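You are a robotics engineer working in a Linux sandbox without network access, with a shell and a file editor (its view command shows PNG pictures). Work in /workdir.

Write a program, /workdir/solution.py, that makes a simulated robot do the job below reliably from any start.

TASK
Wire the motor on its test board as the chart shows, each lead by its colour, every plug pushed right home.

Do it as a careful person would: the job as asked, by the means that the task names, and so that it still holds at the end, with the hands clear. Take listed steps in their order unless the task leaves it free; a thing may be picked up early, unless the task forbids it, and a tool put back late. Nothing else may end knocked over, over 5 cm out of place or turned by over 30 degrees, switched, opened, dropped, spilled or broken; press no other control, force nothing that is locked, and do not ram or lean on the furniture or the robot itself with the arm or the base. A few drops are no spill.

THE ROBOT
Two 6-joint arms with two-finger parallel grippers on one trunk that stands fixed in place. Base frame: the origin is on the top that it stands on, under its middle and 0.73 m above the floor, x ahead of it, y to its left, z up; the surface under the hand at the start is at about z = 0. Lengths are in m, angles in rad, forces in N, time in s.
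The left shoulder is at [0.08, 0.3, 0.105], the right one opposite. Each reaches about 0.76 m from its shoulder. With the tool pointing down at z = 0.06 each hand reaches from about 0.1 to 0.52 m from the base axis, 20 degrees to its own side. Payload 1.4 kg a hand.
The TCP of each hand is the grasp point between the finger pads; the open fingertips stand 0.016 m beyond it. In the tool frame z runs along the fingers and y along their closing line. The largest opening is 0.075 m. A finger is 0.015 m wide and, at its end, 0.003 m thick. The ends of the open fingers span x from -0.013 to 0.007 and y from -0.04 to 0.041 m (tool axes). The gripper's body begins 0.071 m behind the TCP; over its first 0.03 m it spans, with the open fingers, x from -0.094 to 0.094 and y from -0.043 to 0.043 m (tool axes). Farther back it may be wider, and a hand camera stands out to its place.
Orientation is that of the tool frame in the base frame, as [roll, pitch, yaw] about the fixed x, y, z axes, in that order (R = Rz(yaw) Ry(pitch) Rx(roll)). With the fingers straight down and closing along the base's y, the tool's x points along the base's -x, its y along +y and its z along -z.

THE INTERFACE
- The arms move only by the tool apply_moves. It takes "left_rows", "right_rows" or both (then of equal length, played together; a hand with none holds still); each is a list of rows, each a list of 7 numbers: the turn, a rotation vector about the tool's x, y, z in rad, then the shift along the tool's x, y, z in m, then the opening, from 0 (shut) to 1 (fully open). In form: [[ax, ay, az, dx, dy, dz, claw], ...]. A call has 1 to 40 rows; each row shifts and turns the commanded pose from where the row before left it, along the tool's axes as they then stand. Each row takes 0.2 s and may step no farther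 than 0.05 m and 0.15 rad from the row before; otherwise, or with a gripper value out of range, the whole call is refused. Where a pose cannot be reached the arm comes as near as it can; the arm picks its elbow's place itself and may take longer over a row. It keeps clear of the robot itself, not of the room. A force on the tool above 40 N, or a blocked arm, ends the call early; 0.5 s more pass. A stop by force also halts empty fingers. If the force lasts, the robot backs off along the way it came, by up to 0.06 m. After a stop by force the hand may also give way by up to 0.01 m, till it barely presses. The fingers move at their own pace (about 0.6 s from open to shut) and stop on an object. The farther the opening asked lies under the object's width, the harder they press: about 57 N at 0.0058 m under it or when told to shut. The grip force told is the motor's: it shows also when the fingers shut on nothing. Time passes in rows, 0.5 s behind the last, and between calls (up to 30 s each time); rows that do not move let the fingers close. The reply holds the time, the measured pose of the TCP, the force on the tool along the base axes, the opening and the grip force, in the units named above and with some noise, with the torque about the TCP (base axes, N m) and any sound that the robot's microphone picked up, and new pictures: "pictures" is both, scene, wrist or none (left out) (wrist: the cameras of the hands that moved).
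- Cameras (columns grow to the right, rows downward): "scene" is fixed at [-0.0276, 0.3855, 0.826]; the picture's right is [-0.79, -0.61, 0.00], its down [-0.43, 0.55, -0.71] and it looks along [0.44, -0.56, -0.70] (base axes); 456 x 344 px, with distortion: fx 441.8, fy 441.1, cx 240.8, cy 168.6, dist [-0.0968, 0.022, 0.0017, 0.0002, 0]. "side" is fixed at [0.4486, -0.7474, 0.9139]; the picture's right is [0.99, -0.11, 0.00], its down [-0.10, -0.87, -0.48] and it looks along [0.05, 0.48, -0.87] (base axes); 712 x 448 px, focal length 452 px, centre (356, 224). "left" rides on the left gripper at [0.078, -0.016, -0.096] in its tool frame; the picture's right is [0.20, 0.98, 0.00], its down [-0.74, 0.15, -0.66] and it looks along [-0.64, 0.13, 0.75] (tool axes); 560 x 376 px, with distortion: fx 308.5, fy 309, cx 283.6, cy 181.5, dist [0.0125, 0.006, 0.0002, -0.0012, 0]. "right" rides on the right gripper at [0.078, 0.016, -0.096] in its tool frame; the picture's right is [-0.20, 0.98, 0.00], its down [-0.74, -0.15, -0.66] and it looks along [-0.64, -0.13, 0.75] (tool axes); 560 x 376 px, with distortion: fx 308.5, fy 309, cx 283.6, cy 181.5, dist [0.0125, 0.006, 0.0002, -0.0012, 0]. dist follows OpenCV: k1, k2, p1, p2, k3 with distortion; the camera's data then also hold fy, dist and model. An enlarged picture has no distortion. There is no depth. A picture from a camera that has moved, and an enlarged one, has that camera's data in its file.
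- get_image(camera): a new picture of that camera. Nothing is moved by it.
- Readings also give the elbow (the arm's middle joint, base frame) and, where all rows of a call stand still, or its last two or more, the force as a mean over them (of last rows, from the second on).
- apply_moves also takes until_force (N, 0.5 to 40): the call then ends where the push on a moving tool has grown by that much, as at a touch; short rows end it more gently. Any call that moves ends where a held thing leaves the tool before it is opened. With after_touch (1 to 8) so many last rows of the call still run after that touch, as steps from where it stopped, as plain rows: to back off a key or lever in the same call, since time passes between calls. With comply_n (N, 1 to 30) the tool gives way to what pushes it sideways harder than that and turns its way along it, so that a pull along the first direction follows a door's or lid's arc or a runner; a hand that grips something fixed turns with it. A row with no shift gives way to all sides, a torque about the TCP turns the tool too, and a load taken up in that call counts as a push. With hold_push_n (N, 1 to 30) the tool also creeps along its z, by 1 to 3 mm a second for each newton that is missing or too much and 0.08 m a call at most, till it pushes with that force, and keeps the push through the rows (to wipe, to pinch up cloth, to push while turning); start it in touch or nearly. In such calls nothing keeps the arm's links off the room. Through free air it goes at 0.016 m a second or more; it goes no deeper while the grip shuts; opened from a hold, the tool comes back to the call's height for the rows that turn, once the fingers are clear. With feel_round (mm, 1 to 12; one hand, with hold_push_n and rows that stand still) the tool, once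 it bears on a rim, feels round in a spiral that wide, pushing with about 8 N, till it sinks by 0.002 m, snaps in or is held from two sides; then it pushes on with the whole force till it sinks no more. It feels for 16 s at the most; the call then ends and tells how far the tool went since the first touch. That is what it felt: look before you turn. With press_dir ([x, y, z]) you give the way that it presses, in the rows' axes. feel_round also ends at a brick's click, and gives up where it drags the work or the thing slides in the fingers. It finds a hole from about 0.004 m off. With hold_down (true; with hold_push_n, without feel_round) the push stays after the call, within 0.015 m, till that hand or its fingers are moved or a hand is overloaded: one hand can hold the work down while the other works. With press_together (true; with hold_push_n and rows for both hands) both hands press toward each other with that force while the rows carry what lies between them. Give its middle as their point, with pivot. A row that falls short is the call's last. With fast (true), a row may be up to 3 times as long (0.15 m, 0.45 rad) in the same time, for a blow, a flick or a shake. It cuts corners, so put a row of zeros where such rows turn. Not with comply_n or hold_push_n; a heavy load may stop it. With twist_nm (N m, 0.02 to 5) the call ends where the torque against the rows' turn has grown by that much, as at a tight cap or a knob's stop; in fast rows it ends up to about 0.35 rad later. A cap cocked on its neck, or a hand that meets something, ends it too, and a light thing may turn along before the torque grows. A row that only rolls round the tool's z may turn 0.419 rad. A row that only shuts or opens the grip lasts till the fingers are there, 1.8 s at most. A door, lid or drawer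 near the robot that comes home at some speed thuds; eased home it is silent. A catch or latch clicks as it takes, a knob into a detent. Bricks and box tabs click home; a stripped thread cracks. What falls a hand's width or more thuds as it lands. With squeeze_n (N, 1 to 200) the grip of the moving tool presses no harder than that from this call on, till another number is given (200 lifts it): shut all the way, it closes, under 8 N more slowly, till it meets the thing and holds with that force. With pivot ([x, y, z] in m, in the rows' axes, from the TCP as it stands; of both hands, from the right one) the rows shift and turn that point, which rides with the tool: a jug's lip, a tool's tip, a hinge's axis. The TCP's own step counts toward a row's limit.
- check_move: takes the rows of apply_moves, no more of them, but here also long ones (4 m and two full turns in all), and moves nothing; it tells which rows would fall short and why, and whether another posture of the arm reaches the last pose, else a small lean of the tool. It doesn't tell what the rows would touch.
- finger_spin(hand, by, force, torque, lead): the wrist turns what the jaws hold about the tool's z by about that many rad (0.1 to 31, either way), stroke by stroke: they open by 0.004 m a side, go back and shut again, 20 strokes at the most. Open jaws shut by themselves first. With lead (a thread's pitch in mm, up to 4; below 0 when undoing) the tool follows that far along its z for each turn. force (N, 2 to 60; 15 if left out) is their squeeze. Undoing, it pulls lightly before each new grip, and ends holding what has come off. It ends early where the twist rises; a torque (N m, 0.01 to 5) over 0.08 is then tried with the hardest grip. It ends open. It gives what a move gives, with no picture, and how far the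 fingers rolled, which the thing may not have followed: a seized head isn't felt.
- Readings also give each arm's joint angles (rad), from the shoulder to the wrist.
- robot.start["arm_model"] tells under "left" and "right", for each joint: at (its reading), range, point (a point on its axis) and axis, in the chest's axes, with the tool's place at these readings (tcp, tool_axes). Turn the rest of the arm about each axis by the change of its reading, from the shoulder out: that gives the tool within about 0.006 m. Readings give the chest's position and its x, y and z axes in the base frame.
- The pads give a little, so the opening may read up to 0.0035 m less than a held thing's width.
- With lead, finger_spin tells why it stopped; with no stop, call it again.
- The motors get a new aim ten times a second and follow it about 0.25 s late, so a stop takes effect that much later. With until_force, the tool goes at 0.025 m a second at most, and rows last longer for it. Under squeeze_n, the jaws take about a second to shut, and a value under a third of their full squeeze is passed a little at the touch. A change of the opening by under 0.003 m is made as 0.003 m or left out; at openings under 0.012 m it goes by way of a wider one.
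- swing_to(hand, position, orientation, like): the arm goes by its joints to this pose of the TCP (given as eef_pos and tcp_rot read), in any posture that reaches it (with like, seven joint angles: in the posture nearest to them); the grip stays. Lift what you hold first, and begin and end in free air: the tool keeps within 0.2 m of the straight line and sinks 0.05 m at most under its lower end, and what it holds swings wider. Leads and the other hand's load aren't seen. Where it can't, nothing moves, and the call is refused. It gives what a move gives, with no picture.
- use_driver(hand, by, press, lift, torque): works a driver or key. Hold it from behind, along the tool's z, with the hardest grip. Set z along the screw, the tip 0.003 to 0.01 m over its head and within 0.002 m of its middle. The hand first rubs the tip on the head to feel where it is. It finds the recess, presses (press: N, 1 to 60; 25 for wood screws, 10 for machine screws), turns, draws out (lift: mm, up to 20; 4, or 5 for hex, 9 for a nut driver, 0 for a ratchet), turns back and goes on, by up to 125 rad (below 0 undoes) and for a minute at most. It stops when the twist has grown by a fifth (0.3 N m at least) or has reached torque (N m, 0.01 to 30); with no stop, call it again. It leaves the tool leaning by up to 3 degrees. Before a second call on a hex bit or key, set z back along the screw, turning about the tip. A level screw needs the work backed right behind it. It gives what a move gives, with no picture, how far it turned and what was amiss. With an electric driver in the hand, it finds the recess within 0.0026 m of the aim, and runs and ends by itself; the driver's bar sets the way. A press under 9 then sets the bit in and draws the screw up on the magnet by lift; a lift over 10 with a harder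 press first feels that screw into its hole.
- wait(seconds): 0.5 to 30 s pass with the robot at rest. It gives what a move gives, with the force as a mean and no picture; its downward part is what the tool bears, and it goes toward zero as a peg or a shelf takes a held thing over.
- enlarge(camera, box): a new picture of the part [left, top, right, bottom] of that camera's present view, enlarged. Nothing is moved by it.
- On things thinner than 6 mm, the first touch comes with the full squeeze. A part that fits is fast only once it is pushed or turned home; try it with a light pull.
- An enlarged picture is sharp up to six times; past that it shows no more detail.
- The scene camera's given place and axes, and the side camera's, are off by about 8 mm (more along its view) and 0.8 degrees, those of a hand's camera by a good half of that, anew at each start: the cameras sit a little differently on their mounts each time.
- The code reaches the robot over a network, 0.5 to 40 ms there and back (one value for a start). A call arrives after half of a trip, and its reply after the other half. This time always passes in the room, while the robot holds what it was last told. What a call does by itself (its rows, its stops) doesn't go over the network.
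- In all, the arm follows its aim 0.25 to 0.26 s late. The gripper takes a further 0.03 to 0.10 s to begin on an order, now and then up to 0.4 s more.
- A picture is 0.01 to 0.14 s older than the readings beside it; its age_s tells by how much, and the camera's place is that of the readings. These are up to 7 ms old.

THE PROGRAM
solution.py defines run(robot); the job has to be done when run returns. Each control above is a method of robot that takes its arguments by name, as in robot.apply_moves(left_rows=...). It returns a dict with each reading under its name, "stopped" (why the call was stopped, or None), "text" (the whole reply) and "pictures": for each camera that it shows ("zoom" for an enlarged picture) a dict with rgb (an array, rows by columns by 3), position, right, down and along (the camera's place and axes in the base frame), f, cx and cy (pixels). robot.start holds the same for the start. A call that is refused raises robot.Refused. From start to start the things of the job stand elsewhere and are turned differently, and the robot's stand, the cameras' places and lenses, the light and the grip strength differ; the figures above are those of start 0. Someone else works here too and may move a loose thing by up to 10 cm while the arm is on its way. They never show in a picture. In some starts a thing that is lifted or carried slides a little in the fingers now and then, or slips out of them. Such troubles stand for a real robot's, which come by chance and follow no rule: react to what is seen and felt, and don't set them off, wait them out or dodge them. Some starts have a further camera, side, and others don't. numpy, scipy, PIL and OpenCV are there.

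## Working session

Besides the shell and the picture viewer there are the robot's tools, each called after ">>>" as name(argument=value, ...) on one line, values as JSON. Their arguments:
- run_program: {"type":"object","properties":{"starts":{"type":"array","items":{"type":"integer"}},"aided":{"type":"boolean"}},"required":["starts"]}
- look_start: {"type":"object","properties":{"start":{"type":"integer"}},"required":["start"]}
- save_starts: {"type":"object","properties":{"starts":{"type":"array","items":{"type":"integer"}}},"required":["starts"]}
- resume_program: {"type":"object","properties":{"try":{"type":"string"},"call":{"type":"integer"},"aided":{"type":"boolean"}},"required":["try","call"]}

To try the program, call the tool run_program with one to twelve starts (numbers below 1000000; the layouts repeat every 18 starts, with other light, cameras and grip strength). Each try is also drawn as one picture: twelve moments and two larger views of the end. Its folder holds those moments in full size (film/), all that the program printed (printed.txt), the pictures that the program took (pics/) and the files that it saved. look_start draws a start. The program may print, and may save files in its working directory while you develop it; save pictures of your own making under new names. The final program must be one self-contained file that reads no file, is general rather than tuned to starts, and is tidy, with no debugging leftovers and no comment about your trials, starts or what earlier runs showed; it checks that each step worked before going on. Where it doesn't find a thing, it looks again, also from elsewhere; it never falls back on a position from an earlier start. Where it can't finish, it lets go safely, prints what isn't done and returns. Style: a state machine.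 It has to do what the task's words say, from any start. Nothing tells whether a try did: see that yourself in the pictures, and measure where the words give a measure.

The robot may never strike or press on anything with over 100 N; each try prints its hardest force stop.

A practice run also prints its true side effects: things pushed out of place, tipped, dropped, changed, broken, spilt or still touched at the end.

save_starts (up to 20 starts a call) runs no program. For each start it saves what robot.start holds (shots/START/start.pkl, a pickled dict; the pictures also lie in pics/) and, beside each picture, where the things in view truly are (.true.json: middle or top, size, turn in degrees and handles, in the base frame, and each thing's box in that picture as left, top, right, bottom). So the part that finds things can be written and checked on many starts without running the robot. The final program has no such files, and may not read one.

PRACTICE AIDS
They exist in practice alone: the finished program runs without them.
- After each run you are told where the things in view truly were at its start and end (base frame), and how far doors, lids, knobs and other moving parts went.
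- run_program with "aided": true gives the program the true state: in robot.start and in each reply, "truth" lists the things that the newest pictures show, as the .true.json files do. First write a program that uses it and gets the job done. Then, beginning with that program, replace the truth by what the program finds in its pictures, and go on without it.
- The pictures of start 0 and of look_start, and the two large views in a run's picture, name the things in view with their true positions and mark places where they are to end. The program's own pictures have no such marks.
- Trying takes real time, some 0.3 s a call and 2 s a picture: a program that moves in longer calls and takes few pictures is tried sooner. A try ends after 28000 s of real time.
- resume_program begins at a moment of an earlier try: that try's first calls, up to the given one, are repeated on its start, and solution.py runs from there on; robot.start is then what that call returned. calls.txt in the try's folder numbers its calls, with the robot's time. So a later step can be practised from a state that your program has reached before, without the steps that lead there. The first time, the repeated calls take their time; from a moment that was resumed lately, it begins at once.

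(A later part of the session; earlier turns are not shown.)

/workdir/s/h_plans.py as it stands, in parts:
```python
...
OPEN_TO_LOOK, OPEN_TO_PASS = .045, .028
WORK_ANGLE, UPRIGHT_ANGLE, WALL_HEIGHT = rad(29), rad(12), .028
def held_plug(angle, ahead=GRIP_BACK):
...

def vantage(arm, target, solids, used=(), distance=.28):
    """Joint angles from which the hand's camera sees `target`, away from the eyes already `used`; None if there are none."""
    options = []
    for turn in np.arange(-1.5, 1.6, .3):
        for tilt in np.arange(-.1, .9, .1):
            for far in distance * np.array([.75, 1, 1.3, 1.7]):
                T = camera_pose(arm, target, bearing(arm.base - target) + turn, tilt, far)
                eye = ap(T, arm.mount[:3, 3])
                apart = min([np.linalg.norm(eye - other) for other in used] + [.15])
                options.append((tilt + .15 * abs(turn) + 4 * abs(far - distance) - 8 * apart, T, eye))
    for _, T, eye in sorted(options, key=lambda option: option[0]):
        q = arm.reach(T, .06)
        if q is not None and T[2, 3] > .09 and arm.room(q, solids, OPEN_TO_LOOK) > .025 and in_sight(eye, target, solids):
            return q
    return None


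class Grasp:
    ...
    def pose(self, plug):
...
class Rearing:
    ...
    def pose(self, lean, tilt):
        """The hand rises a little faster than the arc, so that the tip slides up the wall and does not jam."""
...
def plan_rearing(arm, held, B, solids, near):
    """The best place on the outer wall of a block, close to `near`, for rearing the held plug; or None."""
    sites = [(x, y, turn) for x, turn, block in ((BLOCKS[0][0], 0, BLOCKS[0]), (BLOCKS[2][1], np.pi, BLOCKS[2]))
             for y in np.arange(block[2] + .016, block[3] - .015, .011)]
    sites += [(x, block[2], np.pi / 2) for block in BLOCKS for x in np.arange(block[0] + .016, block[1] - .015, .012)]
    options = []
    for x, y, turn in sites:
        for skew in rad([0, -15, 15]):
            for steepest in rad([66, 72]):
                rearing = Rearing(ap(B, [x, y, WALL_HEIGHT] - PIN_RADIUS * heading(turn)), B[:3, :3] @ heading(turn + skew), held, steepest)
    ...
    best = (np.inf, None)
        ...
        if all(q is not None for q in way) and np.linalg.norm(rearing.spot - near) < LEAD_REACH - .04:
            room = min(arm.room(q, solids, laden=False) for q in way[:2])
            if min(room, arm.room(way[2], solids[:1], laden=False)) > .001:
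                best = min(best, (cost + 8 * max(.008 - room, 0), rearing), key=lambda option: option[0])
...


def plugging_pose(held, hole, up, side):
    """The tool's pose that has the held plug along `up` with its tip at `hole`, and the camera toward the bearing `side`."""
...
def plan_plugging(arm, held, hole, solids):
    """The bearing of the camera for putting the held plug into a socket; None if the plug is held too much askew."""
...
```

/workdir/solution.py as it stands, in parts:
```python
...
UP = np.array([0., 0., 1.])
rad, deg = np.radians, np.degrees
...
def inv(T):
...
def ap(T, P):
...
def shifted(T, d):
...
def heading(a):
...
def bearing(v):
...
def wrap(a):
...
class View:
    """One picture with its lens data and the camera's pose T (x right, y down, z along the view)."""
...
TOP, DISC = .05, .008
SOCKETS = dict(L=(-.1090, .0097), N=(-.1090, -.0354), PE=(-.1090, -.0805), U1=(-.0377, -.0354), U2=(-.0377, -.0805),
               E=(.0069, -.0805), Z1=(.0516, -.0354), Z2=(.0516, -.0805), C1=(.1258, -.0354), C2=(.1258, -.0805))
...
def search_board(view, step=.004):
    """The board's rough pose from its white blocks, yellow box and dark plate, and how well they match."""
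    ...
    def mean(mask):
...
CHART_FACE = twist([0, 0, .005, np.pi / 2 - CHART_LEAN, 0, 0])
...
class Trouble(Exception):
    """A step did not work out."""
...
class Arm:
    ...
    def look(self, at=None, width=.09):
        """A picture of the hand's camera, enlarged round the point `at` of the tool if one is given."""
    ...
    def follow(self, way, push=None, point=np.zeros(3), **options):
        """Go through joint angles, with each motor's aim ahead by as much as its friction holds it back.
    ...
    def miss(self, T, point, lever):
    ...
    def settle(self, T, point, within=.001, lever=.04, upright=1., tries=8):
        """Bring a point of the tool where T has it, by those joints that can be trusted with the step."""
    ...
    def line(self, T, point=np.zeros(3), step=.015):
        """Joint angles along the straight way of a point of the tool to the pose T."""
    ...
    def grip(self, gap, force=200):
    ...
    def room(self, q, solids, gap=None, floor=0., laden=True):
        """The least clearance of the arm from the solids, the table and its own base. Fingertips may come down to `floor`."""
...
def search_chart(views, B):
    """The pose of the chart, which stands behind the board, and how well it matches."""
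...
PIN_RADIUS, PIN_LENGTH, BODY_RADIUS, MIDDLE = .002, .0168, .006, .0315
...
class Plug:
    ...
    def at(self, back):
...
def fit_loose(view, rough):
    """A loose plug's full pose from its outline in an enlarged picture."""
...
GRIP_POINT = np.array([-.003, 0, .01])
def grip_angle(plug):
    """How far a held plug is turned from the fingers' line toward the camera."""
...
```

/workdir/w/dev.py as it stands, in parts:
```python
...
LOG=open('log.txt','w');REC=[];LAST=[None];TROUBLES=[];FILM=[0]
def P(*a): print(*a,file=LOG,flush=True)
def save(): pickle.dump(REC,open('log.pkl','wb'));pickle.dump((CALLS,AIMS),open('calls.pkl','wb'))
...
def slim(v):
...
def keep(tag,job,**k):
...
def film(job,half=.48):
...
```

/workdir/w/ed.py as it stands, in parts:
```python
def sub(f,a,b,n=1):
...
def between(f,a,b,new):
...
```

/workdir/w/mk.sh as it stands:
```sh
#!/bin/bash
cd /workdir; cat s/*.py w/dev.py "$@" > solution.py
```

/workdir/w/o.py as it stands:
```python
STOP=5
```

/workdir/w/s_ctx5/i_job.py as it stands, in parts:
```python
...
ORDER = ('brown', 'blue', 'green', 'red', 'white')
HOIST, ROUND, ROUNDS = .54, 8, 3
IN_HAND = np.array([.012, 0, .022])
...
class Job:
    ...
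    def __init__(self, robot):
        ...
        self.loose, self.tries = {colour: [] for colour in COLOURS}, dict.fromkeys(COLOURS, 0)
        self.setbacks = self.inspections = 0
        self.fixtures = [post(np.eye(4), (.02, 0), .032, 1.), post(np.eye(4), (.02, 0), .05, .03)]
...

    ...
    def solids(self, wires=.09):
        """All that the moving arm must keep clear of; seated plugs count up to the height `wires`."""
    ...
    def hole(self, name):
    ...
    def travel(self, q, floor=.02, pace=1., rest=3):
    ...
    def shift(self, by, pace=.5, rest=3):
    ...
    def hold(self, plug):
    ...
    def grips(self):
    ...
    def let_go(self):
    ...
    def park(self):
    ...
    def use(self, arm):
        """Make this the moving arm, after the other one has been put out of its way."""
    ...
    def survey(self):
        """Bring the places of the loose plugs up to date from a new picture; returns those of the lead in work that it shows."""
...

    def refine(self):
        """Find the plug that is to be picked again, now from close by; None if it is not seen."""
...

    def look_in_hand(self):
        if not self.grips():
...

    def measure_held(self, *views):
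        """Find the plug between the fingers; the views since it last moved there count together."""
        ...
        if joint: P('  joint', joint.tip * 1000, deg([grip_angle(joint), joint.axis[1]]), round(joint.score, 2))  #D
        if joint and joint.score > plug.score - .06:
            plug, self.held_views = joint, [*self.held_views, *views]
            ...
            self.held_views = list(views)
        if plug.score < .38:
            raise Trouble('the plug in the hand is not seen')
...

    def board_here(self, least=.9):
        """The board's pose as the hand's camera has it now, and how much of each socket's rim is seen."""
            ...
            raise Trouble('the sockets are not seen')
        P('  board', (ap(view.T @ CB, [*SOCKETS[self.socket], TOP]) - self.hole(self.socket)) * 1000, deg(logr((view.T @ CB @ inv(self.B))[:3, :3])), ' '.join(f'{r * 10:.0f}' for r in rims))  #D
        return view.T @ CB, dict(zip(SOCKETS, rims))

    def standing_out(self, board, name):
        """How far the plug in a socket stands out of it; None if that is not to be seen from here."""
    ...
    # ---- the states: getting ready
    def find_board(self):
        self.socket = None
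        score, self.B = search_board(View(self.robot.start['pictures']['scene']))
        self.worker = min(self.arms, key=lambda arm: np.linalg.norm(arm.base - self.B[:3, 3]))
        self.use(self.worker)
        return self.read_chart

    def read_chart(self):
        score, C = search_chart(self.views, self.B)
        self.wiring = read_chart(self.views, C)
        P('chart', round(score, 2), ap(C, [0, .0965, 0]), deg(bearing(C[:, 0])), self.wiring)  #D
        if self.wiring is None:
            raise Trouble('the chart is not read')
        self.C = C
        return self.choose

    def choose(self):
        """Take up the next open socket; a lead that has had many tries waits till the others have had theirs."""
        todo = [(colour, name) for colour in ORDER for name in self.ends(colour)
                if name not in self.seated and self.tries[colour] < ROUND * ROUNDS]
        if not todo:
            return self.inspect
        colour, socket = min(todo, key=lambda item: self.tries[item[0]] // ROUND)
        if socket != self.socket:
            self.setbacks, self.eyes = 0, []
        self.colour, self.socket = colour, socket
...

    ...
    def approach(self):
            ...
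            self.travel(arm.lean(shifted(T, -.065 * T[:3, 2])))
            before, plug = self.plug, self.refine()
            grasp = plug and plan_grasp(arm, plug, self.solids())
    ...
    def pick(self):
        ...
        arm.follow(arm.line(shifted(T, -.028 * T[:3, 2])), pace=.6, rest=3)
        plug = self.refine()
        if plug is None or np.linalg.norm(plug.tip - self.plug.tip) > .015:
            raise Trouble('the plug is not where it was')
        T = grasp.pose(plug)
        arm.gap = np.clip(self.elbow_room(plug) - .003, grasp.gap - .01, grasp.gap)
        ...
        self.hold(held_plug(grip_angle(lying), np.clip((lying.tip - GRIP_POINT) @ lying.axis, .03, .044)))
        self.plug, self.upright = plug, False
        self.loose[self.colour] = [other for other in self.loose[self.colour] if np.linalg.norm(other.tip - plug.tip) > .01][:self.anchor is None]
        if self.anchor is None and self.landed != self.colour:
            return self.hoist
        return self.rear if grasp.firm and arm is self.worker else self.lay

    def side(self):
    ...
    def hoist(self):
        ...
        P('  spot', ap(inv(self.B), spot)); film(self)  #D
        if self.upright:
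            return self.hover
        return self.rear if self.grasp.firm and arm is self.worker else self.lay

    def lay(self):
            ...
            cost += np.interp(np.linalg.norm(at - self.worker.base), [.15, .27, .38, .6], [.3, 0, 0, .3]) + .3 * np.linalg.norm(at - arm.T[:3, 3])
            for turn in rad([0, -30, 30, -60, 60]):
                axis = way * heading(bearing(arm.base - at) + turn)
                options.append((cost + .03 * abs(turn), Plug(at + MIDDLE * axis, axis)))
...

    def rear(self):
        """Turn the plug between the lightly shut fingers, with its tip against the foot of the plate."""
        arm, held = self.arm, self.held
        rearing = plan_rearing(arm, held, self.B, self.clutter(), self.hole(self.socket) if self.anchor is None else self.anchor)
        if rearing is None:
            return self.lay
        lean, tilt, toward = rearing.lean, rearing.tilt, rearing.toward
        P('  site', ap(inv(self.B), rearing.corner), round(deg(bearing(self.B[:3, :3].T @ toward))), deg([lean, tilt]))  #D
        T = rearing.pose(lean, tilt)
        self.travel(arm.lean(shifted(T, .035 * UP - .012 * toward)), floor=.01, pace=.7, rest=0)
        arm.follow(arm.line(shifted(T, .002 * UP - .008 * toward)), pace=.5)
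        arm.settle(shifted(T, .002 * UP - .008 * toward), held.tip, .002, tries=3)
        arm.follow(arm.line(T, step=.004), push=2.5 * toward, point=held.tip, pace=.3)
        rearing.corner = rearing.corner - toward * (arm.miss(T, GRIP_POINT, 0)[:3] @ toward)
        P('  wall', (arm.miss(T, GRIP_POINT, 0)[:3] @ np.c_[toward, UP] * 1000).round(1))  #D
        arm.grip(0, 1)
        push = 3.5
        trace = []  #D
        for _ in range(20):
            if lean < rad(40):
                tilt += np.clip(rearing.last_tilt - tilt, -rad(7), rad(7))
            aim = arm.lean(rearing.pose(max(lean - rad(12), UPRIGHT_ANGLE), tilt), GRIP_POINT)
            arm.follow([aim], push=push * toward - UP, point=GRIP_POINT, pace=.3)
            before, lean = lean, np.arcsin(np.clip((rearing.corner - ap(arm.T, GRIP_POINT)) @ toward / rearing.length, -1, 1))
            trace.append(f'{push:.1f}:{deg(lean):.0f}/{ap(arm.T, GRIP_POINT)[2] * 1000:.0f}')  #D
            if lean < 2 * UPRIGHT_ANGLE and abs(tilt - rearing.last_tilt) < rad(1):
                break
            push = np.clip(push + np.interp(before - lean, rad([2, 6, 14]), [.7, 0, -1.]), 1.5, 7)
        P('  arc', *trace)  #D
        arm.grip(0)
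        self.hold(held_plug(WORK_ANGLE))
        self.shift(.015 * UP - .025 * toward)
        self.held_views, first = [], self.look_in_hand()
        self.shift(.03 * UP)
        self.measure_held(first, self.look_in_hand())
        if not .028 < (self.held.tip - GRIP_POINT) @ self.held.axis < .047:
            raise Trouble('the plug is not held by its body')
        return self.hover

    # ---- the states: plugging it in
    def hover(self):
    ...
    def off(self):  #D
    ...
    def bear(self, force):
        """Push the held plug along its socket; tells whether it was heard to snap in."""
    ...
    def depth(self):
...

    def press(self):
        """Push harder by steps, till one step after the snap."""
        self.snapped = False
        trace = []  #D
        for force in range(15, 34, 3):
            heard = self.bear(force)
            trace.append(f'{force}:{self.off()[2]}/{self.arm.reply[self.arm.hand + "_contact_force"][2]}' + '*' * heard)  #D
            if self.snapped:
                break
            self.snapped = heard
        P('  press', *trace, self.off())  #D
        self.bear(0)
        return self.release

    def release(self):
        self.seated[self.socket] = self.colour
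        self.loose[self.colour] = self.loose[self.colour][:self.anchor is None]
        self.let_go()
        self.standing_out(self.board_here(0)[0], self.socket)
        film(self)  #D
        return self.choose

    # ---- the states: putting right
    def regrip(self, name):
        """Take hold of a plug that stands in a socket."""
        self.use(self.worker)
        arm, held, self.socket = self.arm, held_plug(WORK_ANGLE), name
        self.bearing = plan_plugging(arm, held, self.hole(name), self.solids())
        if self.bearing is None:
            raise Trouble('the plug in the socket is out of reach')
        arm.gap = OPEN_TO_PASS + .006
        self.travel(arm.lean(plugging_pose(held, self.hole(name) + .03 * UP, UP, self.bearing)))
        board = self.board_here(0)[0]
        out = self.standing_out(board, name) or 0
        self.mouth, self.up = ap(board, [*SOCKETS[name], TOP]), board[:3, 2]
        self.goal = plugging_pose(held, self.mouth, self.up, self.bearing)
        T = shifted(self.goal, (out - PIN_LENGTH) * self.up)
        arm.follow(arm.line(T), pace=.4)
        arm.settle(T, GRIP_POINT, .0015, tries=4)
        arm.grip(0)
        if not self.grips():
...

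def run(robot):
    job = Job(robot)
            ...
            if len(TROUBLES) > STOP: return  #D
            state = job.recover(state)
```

```bash
cd /workdir; cat > w/e.py <<'E'
exec(open('/workdir/w/ed.py').read())
H='s/h_plans.py';J='s/i_job.py'
sub(H,'''            room = min(arm.room(q, solids, laden=False) for q in way[:2])
            if min(room, arm.room(way[2], solids[:1], laden=False)) > .001:''','''            room = min(arm.room(q, solids, laden=False) for q in way)
            if room > .001:''')
sub(J,"self.setbacks = self.inspections = 0","self.looks, self.presses = dict.fromkeys(SOCKETS, 0), dict.fromkeys(SOCKETS, 0)\n        self.setbacks, self.socket, self.proud = 0, None, set()")
between(J,'    def refine(self):','    def look_in_hand(','''    def refine(self, within):
        """Find the plug that is to be picked again, now from close by and `within` a distance of its place; None if it is not seen."""
        def moved(plug):
            return np.linalg.norm(plug.at(MIDDLE) - self.plug.at(MIDDLE))

        plug = min((plug for plug in self.survey() if moved(plug) < within), key=moved, default=None)
        rough = plug or self.plug
        fit = fit_loose(self.arm.look(ap(inv(self.arm.T), rough.at(.027)), .11), rough)
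        P('  lying', plug is not None, (rough.at(MIDDLE) - self.plug.at(MIDDLE)) * 1000, round(deg(wrap(bearing(rough.axis) - bearing(self.plug.axis)))), round(rough.score, 2), 'fit', (fit.at(MIDDLE) - rough.at(MIDDLE)) * 1000, deg([wrap(bearing(fit.axis) - bearing(rough.axis)), fit.axis[2]]), round(fit.score, 2))  #D
        keep('lying', self, rough=(rough.tip, rough.axis), fit=(fit.tip, fit.axis))  #D
        return fit if fit.score > .45 and np.linalg.norm(fit.at(MIDDLE) - rough.at(MIDDLE)) < .025 else plug

''')
sub(J,"if plug.score < .38:","if plug.score < .6:")
sub(J,"joint.score > plug.score - .06","joint.score > plug.score - .08")
between(J,'    def find_board(self):','    def choose(','''    def find_board(self):
        cameras = [name for name in ('scene', 'side') if name in self.robot.start['pictures']]
        camera = cameras[self.setbacks % len(cameras)]
        self.B = search_board(View(self.robot.get_image(camera=camera)['pictures'][camera]))[1]
        self.worker = min(self.arms, key=lambda arm: np.linalg.norm(arm.base - self.B[:3, 3]))
        self.use(self.worker)
        return self.read_chart

    def read_chart(self):
        """Read the chart from the pictures taken so far, else from new ones."""
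        views = self.views
        for _ in range(6):
            score, C = search_chart(views, self.B)
            self.wiring = read_chart(views, C)
            P('chart', round(score, 2), ap(C, [0, .0965, 0]), deg(bearing(C[:, 0])), self.wiring)  #D
            if self.wiring is None: REC.append(dict(tag='chart', views=[slim(v) for v in views], B=self.B))  #D
            if self.wiring:
                self.C, self.setbacks = C, 0
                return self.choose
            self.travel(vantage(self.arm, ap(C @ CHART_FACE, [0, .11, 0]), self.solids(), self.eyes, .36, .3), floor=.06)
            self.eyes.append(self.arm.eye)
            views = [self.arm.look()]
        raise Trouble('the chart is not read')

''')
sub(H,"def vantage(arm, target, solids, used=(), distance=.28):","def vantage(arm, target, solids, used=(), distance=.28, least_tilt=-.1):")
sub(H,"for tilt in np.arange(-.1, .9, .1):","for tilt in np.arange(least_tilt, .9, .1):")
sub(J,"before, plug = self.plug, self.refine()","plug = self.refine(.13)")
sub(J,'''        plug = self.refine()
        if plug is None or np.linalg.norm(plug.tip - self.plug.tip) > .015:
            raise Trouble('the plug is not where it was')
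''','''        plug = self.refine(.015) or self.plug
''')
sub(J,"self.plug, self.upright = plug, False","self.plug, self.upright, self.rearings = plug, False, 0")
sub(J,'''            return self.hoist
        return self.rear if grasp.firm and arm is self.worker else self.lay
''','''            return self.hoist
        return self.rear
''')
sub(J,'''        if self.upright:
            return self.hover
        return self.rear if self.grasp.firm and arm is self.worker else self.lay
''','''        return self.hover if self.upright else self.rear
''')
sub(J,'''            for turn in rad([0, -30, 30, -60, 60]):
                axis = way * heading(bearing(arm.base - at) + turn)''','''            for turn in rad([0, -30, 30, -60, 60, -80, 80]):
                axis = heading(bearing(self.worker.base - at) + turn)''')
between(J,'    def rear(self):','    # ---- the states: plugging it in','''    def rear(self):
        """Turn the plug between the lightly shut fingers, with its tip against the wall of a block."""
        arm, held = self.arm, self.held
        fit = arm is self.worker and self.grasp.firm and self.grasp.way > 0 and self.rearings < 3
        rearing = fit and plan_rearing(arm, held, self.B, self.solids(), self.hole(self.socket) if self.anchor is None else self.anchor)
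        if not rearing:
            return self.lay
        self.rearings += 1
        lean, tilt, toward = rearing.lean, rearing.tilt, rearing.toward
        P('  site', ap(inv(self.B), rearing.spot), round(deg(bearing(self.B[:3, :3].T @ toward))), deg([lean, tilt]))  #D
        T = rearing.pose(lean, tilt)
        self.travel(arm.lean(shifted(T, .03 * UP - .016 * toward)), floor=.01, pace=.7, rest=0)
        arm.follow(arm.line(shifted(T, .002 * UP - .01 * toward)), pace=.5)
        arm.settle(shifted(T, -.01 * toward), held.tip, .002, tries=3)
        arm.follow(arm.line(T, step=.004), push=2.5 * toward, point=held.tip, pace=.3)
        rearing.spot = rearing.spot - toward * (arm.miss(T, GRIP_POINT, 0)[:3] @ toward)
        P('  wall', (arm.miss(T, GRIP_POINT, 0)[:3] @ np.c_[toward, UP] * 1000).round(1)); arm.look(IN_HAND, .12); keep('wall', self)  #D
        arm.grip(0, 1)
        push = 3.3
        trace = []  #D
        for _ in range(14):
            if lean < rad(45):
                tilt += np.clip(rearing.last_tilt - tilt, -rad(7), rad(7))
            aim = arm.lean(rearing.pose(max(lean - rad(12), UPRIGHT_ANGLE), tilt), GRIP_POINT)
            if aim is None:
                break
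            arm.follow([aim], push=push * toward, point=GRIP_POINT, pace=.3)
            before, lean = lean, np.arcsin(np.clip((rearing.spot - ap(arm.T, GRIP_POINT)) @ toward / rearing.length, -1, 1))
            trace.append(f'{push:.1f}:{deg(lean):.0f}+{deg(np.arcsin(arm.T[:3, 2] @ -toward)):.0f}/{(ap(arm.T, GRIP_POINT)[2] - rearing.length * np.cos(lean)) * 1000:.0f}')  #D
            if lean + tilt < WORK_ANGLE + rad(4):
                break
            push = np.clip(push + np.interp(before - lean, rad([2, 6, 14]), [.7, 0, -1.]), 1.5, 3 / np.cos(min(lean, rad(65))))
        P('  arc', *trace)  #D
        arm.grip(0)
        self.hold(held_plug(WORK_ANGLE))
        self.shift(.01 * UP - .03 * toward)
        self.held_views, first = [], self.look_in_hand()
        self.shift(.03 * UP)
        self.measure_held(first, self.look_in_hand())
        if not .028 < (self.held.tip - GRIP_POINT) @ self.held.axis < .047:
            raise Trouble('the plug is not held by its body')
        return self.hover if grip_angle(self.held) < rad(39) else self.rear

''')
between(J,'    def press(self):','def run(robot)','''    def press(self):
        """Push harder by steps, till one step after the snap."""
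        snapped = False
        trace = []  #D
        for force in range(15, 37, 3):
            heard = self.bear(force)
            trace.append(f'{force}:{self.off()[2]}/{self.arm.reply[self.arm.hand + "_contact_force"][2]}' + '*' * heard)  #D
            if snapped:
                break
            snapped = heard
        P('  press', *trace, self.off())  #D
        self.bear(0)
        if snapped or heard or self.socket in self.seated:
            return self.release
        self.withdraw()
        self.misses += 1
        if self.misses > 5:
            raise Trouble('the plug does not snap in')
        self.held_views, first = [], self.look_in_hand()
        self.shift(.01 * self.up, .3)
        self.measure_held(first, self.look_in_hand())
        return self.aim if grip_angle(self.held) < rad(45) else self.lay

    def release(self):
        name = self.socket
        if name not in self.seated:
            self.seated[name] = self.colour
            self.loose[self.colour] = self.loose[self.colour][:self.anchor is None]
        self.looks[name] = 0
        self.proud.discard(name)
        self.let_go()
        self.judge(name, *self.board_here(0))
        film(self)  #D
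        return self.choose

    # ---- the states: checking and putting right
    def judge(self, name, board, rims):
        """Take note of a plug that stands proud or is gone; tells whether the picture shows how things are."""
        out = self.standing_out(board, name)
        if out is None and rims[name] > .85:
            del self.seated[name]
        elif out is not None and out > PROUD:
            self.proud.add(name)
        return out is not None or name not in self.seated

    def inspect(self):
        """Look the plugs over once more, since a dragged cable may have lifted one."""
        names = [name for name in SOCKETS if name in self.seated and self.looks[name] < 3]
        if not names:
            return self.finish
        self.use(self.worker)
        self.socket, self.arm.gap = None, .015
        names = [name for name in names if np.linalg.norm(self.hole(name) - self.hole(names[0])) < .095]
        for name in names:
            self.looks[name] += 1
        middle = np.mean([self.hole(name) for name in names], 0) + .02 * UP
        self.travel(vantage(self.arm, middle, self.solids(.17), self.eyes[-2:], .22), floor=.1)
        self.eyes.append(self.arm.eye)
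        sight = self.board_here(0)
        for name in names:
            if self.judge(name, *sight):
                self.looks[name] = 3
        return self.choose

    def regrip(self):
        """Take hold of the plug that stands in the socket."""
        self.use(self.worker)
        arm, held, name = self.arm, held_plug(WORK_ANGLE), self.socket
        self.bearing = plan_plugging(arm, held, self.hole(name), self.solids())
        if self.bearing is None:
            raise Trouble('the plug in the socket is out of reach')
        arm.gap = OPEN_TO_PASS + .004
        self.travel(arm.lean(plugging_pose(held, self.hole(name) + .03 * UP, UP, self.bearing)))
        board = self.board_here(0)[0]
        out = self.standing_out(board, name) or 0
        self.mouth, self.up = ap(board, [*SOCKETS[name], TOP]), board[:3, 2]
        self.goal = plugging_pose(held, self.mouth, self.up, self.bearing)
        T = shifted(self.goal, (out - PIN_LENGTH) * self.up)
        arm.follow(arm.line(T), pace=.4)
        arm.settle(T, GRIP_POINT, .0015, tries=4)
        arm.grip(0)
        if not self.grips():
            raise Trouble('the grip missed the plug')
        self.hold(held)

    def reseat(self):
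        self.presses[self.socket] += 1
        self.regrip()
        return self.press

    def withdraw(self):
        """Pull the held plug, harder by steps, till its pin is clear of the socket."""
        self.bear(-3)
        for force in range(6, 37, 3):
            if self.depth() < .002:
                self.bear(0)
                self.arm.follow(self.arm.line(shifted(self.goal, .015 * self.up), self.held.tip), pace=.4)
                return
            self.bear(-force)
            P('  pull', force, self.off())  #D
        self.bear(0)
        self.let_go()
        raise Trouble('the plug does not come out')

    def unplug(self):
        """Draw the lead's first plug again, so that the lead can be paid out afresh."""
        self.socket = next(name for name in self.wiring[self.colour] if name in self.seated)
        self.regrip()
        self.withdraw()
        del self.seated[self.socket]
        self.anchor, self.upright, self.held_views, self.setbacks = None, True, [], 0
        self.shift(.03 * UP)
        self.plug = self.held.moved(self.arm.T)
        return self.hoist

    def drop(self):
        self.let_go()
        return self.choose

    def finish(self):
        if self.arm is not None:
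            self.park()
        film(self, .3)  #D
        return None

    def recover(self, state):
        """The state that follows when one has had trouble."""
        self.setbacks += 1
        if state == self.finish:
            return None
        if self.wiring is None:
            return self.find_board if self.setbacks < 3 else self.finish
        if self.held and self.grips() and self.socket not in self.seated and state not in (self.lay, self.drop):
            return self.lay
        if self.arm.gap == 0:
            return self.drop
        if self.anchor is not None and state in (self.seek, self.plan, self.approach, self.pick) and self.setbacks % 3 == 0:
            return self.unplug
        return self.choose

    def report(self):
        if self.wiring is None:
            print('Not done: the board or the chart was not made out, so nothing is wired.')
        for colour, names in (self.wiring or {}).items():
            for name in names:
                if name not in self.seated:
                    print(f'Not done: the {colour} lead is not plugged into {name}.')
                elif name in self.proud:
                    print(f'Not done: the {colour} plug in {name} is not right home.')


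''')
sub(J,"        if not todo:\n            return self.inspect\n","""        for name in self.proud & set(self.seated):
            if self.presses[name] < 3:
                self.socket, self.anchor = name, None
                return self.reseat
        if not todo:
            self.anchor = None
            return self.inspect
""")
sub(J,"HOIST, ROUND, ROUNDS = .54, 8, 3","HOIST, PROUD, ROUND, ROUNDS = .54, .0015, 8, 3")
sub(J,"            state = job.recover(state)\n","            state = job.recover(state)\n        if robot.calls > LIMIT: return  #D\n    job.report()\n")
sub(J,"P('  board', (ap(view.T @ CB, [*SOCKETS[self.socket], TOP]) - self.hole(self.socket)) * 1000","P('  board', (ap(view.T @ CB, [*SOCKETS[self.socket or 'E'], TOP]) - self.hole(self.socket or 'E')) * 1000")
sub('w/dev.py','STOP=7;','STOP=7;LIMIT=2500;')
sub('w/dev.py',"def P(*a): print(*a,file=LOG,flush=True)","def P(*a): print(*a,file=LOG,flush=True)")
E
python3 w/e.py; echo "STOP=10;LIMIT=1300" > w/o.py; bash w/mk.sh w/o.py; python3 -m py_compile solution.py
```

```text
(no output)
```

>>> run_program(starts=[0,13,6,9])

```text
start 0: the program ran to its end; ended at 1099 s after 1101 calls; force stops 0; side effects: none; picture: runs/039_start0/film.png
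truly, at the start (base frame, m): brown lead middle [0.694, -0.322, 0.002]; brown plug middle [0.597, -0.26, 0.006], turned 55.0 degrees; brown plug middle [0.621, -0.233, 0.006], turned 50.0 degrees; blue lead middle [0.467, -0.482, 0.002]; blue plug middle [0.357, -0.451, 0.006], turned 67.0 degrees; blue plug middle [0.372, -0.418, 0.006], turned 67.0 degrees; green lead middle [0.72, -0.214, 0.002]; green plug middle [0.657, -0.118, 0.006], turned 30.0 degrees; green plug middle [0.69, -0.103, 0.006], turned 26.0 degrees; red lead middle [0.623, -0.364, 0.002]; red plug middle [0.53, -0.297, 0.006], turned 117.0 degrees; red plug middle [0.555, -0.272, 0.006], turned -141.0 degrees; white lead middle [0.555, -0.437, 0.002]; white plug middle [0.476, -0.354, 0.006], turned 41.0 degrees; white plug middle [0.505, -0.334, 0.006], turned 37.0 degrees; motor test board middle [0.353, -0.159, 0.048], turned -47.0 degrees
truly, at the end (base frame, m): brown lead middle [0.359, -0.099, 0.101]; brown plug middle [0.286, -0.073, 0.061], turned -153.0 degrees; brown plug middle [0.302, -0.156, 0.061], turned 162.0 degrees; blue lead middle [0.316, -0.119, 0.1]; blue plug middle [0.27, -0.187, 0.061], turned -72.0 degrees; blue plug middle [0.254, -0.104, 0.061], turned -146.0 degrees; green lead middle [0.278, -0.132, 0.099]; green plug middle [0.221, -0.135, 0.061], turned 165.0 degrees; green plug middle [0.3, -0.219, 0.061], turned -12.0 degrees; red lead middle [0.419, -0.205, 0.081]; red plug middle [0.414, -0.274, 0.061], turned 170.0 degrees; red plug middle [0.363, -0.221, 0.061], turned 149.0 degrees; white lead middle [0.404, -0.234, 0.096]; white plug middle [0.381, -0.305, 0.061], turned -165.0 degrees; white plug middle [0.331, -0.251, 0.061], turned 158.0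 degrees; motor test board middle [0.353, -0.159, 0.048], turned -47.0 degrees

start 13: the program ran to its end; ended at 71 s after 48 calls; force stops 0; side effects: none; picture: runs/039_start13/film.png
truly, at the start (base frame, m): brown lead middle [0.406, -0.268, 0.002]; brown plug middle [0.396, -0.154, 0.006], turned 2.0 degrees; brown plug middle [0.432, -0.157, 0.006], turned -2.0 degrees; blue lead middle [0.194, -0.201, 0.003]; blue plug middle [0.134, -0.103, 0.006], turned 23.0 degrees; blue plug middle [0.167, -0.09, 0.006], turned 21.0 degrees; green lead middle [0.532, -0.261, 0.002]; green plug middle [0.486, -0.156, 0.006], turned 21.0 degrees; green plug middle [0.52, -0.147, 0.006], turned 17.0 degrees; red lead middle [0.359, -0.196, 0.002]; red plug middle [0.343, -0.082, 0.006], turned 62.0 degrees; red plug middle [0.379, -0.083, 0.006], turned 173.0 degrees; white lead middle [0.239, -0.214, 0.003]; white plug middle [0.227, -0.1, 0.006], turned 1.0 degrees; white plug middle [0.262, -0.102, 0.006], turned -3.0 degrees; motor test board middle [0.292, 0.136, 0.048], turned -90.0 degrees
truly, at the end (base frame, m): brown lead middle [0.406, -0.268, 0.002]; brown plug middle [0.396, -0.154, 0.006], turned 2.0 degrees; brown plug middle [0.432, -0.157, 0.006], turned -2.0 degrees; blue lead middle [0.194, -0.201, 0.003]; blue plug middle [0.134, -0.103, 0.006], turned 23.0 degrees; blue plug middle [0.167, -0.09, 0.006], turned 21.0 degrees; green lead middle [0.532, -0.261, 0.002]; green plug middle [0.486, -0.156, 0.006], turned 21.0 degrees; green plug middle [0.52, -0.147, 0.006], turned 17.0 degrees; red lead middle [0.359, -0.196, 0.002]; red plug middle [0.343, -0.082, 0.006], turned 62.0 degrees; red plug middle [0.379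, -0.083, 0.006], turned 173.0 degrees; white lead middle [0.239, -0.214, 0.003]; white plug middle [0.227, -0.1, 0.006], turned 1.0 degrees; white plug middle [0.262, -0.102, 0.006], turned -3.0 degrees; motor test board middle [0.292, 0.136, 0.048], turned -90.0 degrees
Not done: the board or the chart was not made out, so nothing is wired.

start 6: the program ran to its end; ended at 1270 s after 1249 calls; force stops 1, the hardest at 40 N; side effects: none; picture: runs/039_start6/film.png
truly, at the start (base frame, m): brown lead middle [0.401, -0.594, 0.004]; brown plug middle [0.386, -0.48, 0.006], turned 178.0 degrees; brown plug middle [0.423, -0.48, 0.006], turned 179.0 degrees; blue lead middle [0.083, -0.504, 0.002]; blue plug middle [0.143, -0.406, 0.006], turned -20.0 degrees; green lead middle [0.552, -0.508, 0.002]; green plug middle [0.538, -0.394, 0.006], turned 4.0 degrees; green plug middle [0.574, -0.396, 0.006], turned 0.0 degrees; red lead middle [0.425, -0.519, 0.002]; red plug middle [0.396, -0.41, 0.006], turned 171.0 degrees; red plug middle [0.431, -0.403, 0.006], turned 167.0 degrees; white lead middle [0.274, -0.554, 0.002]; white plug middle [0.235, -0.446, 0.006], turned 17.0 degrees; white plug middle [0.27, -0.44, 0.006], turned 13.0 degrees; wiring chart middle [0.563, -0.101, 0.133], turned -88.0 degrees
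truly, at the end (base frame, m): brown lead middle [0.323, -0.139, 0.106]; brown plug middle [0.249, -0.141, 0.061], turned -121.0 degrees; brown plug middle [0.297, -0.072, 0.061], turned -126.0 degrees; blue lead middle [0.28, -0.132, 0.115]; blue plug middle [0.204, -0.14, 0.061], turned -122.0 degrees; blue plug middle [0.252, -0.07, 0.061], turned -118.0 degrees; green lead middle [0.259, -0.13, 0.12]; green plug middle [0.207, -0.069, 0.061], turned -152.0 degrees; green plug middle [0.203, -0.184, 0.061], turned 72.0 degrees; red lead middle [0.259, -0.307, 0.074]; red plug middle [0.244, -0.304, 0.061], turned 152.0 degrees; red plug middle [0.247, -0.23, 0.061], turned -1.0 degrees; white lead middle [0.222, -0.292, 0.076]; white plug middle [0.199, -0.303, 0.061], turned -128.0 degrees; white plug middle [0.202, -0.229, 0.061], turned 160.0 degrees; motor test board middle [0.283, -0.179, 0.048], turned -92.0 degrees

start 9: the program ran to its end; ended at 1302 s after 1303 calls; force stops 0; side effects: tb white lead a is still touched; picture: runs/039_start9/film.png
truly, at the start (base frame, m): brown lead middle [0.389, -0.2, 0.004]; brown plug middle [0.412, -0.09, 0.006], turned 160.0 degrees; brown plug middle [0.446, -0.102, 0.006], turned -19.0 degrees; blue lead middle [0.171, -0.211, 0.002]; blue plug middle [0.219, -0.107, 0.006], turned -32.0 degrees; blue plug middle [0.249, -0.128, 0.006], turned -32.0 degrees; green lead middle [0.486, -0.265, 0.002]; green plug middle [0.523, -0.156, 0.006], turned -22.0 degrees; green plug middle [0.555, -0.173, 0.006], turned -26.0 degrees; red lead middle [0.37, -0.299, 0.004]; red plug middle [0.379, -0.186, 0.006], turned -10.0 degrees; red plug middle [0.408, -0.191, 0.006], turned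 -13.0 degrees; white lead middle [0.331, -0.273, 0.002]; white plug middle [0.296, -0.163, 0.006], turned 12.0 degrees; white plug middle [0.32, -0.161, 0.006], turned -170.0 degrees; motor test board middle [0.326, 0.131, 0.048], turned -85.0 degrees
truly, at the end (base frame, m): brown lead middle [0.364, 0.184, 0.099]; brown plug middle [0.327, 0.24, 0.061], turned 169.0 degrees; blue lead middle [0.328, 0.197, 0.107]; blue plug middle [0.282, 0.236, 0.061], turned -152.0 degrees; blue plug middle [0.244, 0.161, 0.061], turned 136.0 degrees; green lead middle [0.301, 0.197, 0.106]; green plug middle [0.247, 0.117, 0.061], turned 151.0 degrees; green plug middle [0.237, 0.232, 0.061], turned -78.0 degrees; red lead middle [0.361, 0.036, 0.111]; red plug middle [0.303, 0.003, 0.061], turned 147.0 degrees; red plug middle [0.296, 0.076, 0.061], turned 32.0 degrees; white lead middle [0.272, -0.056, 0.041]; white plug middle [0.258, -0.001, 0.067], turned 108.0 degrees; white plug middle [0.146, -0.048, 0.006], turned 90.0 degrees; motor test board middle [0.326, 0.131, 0.048], turned -85.0 degrees; wiring chart middle [0.598, 0.119, 0.133], turned -94.0 degrees
```

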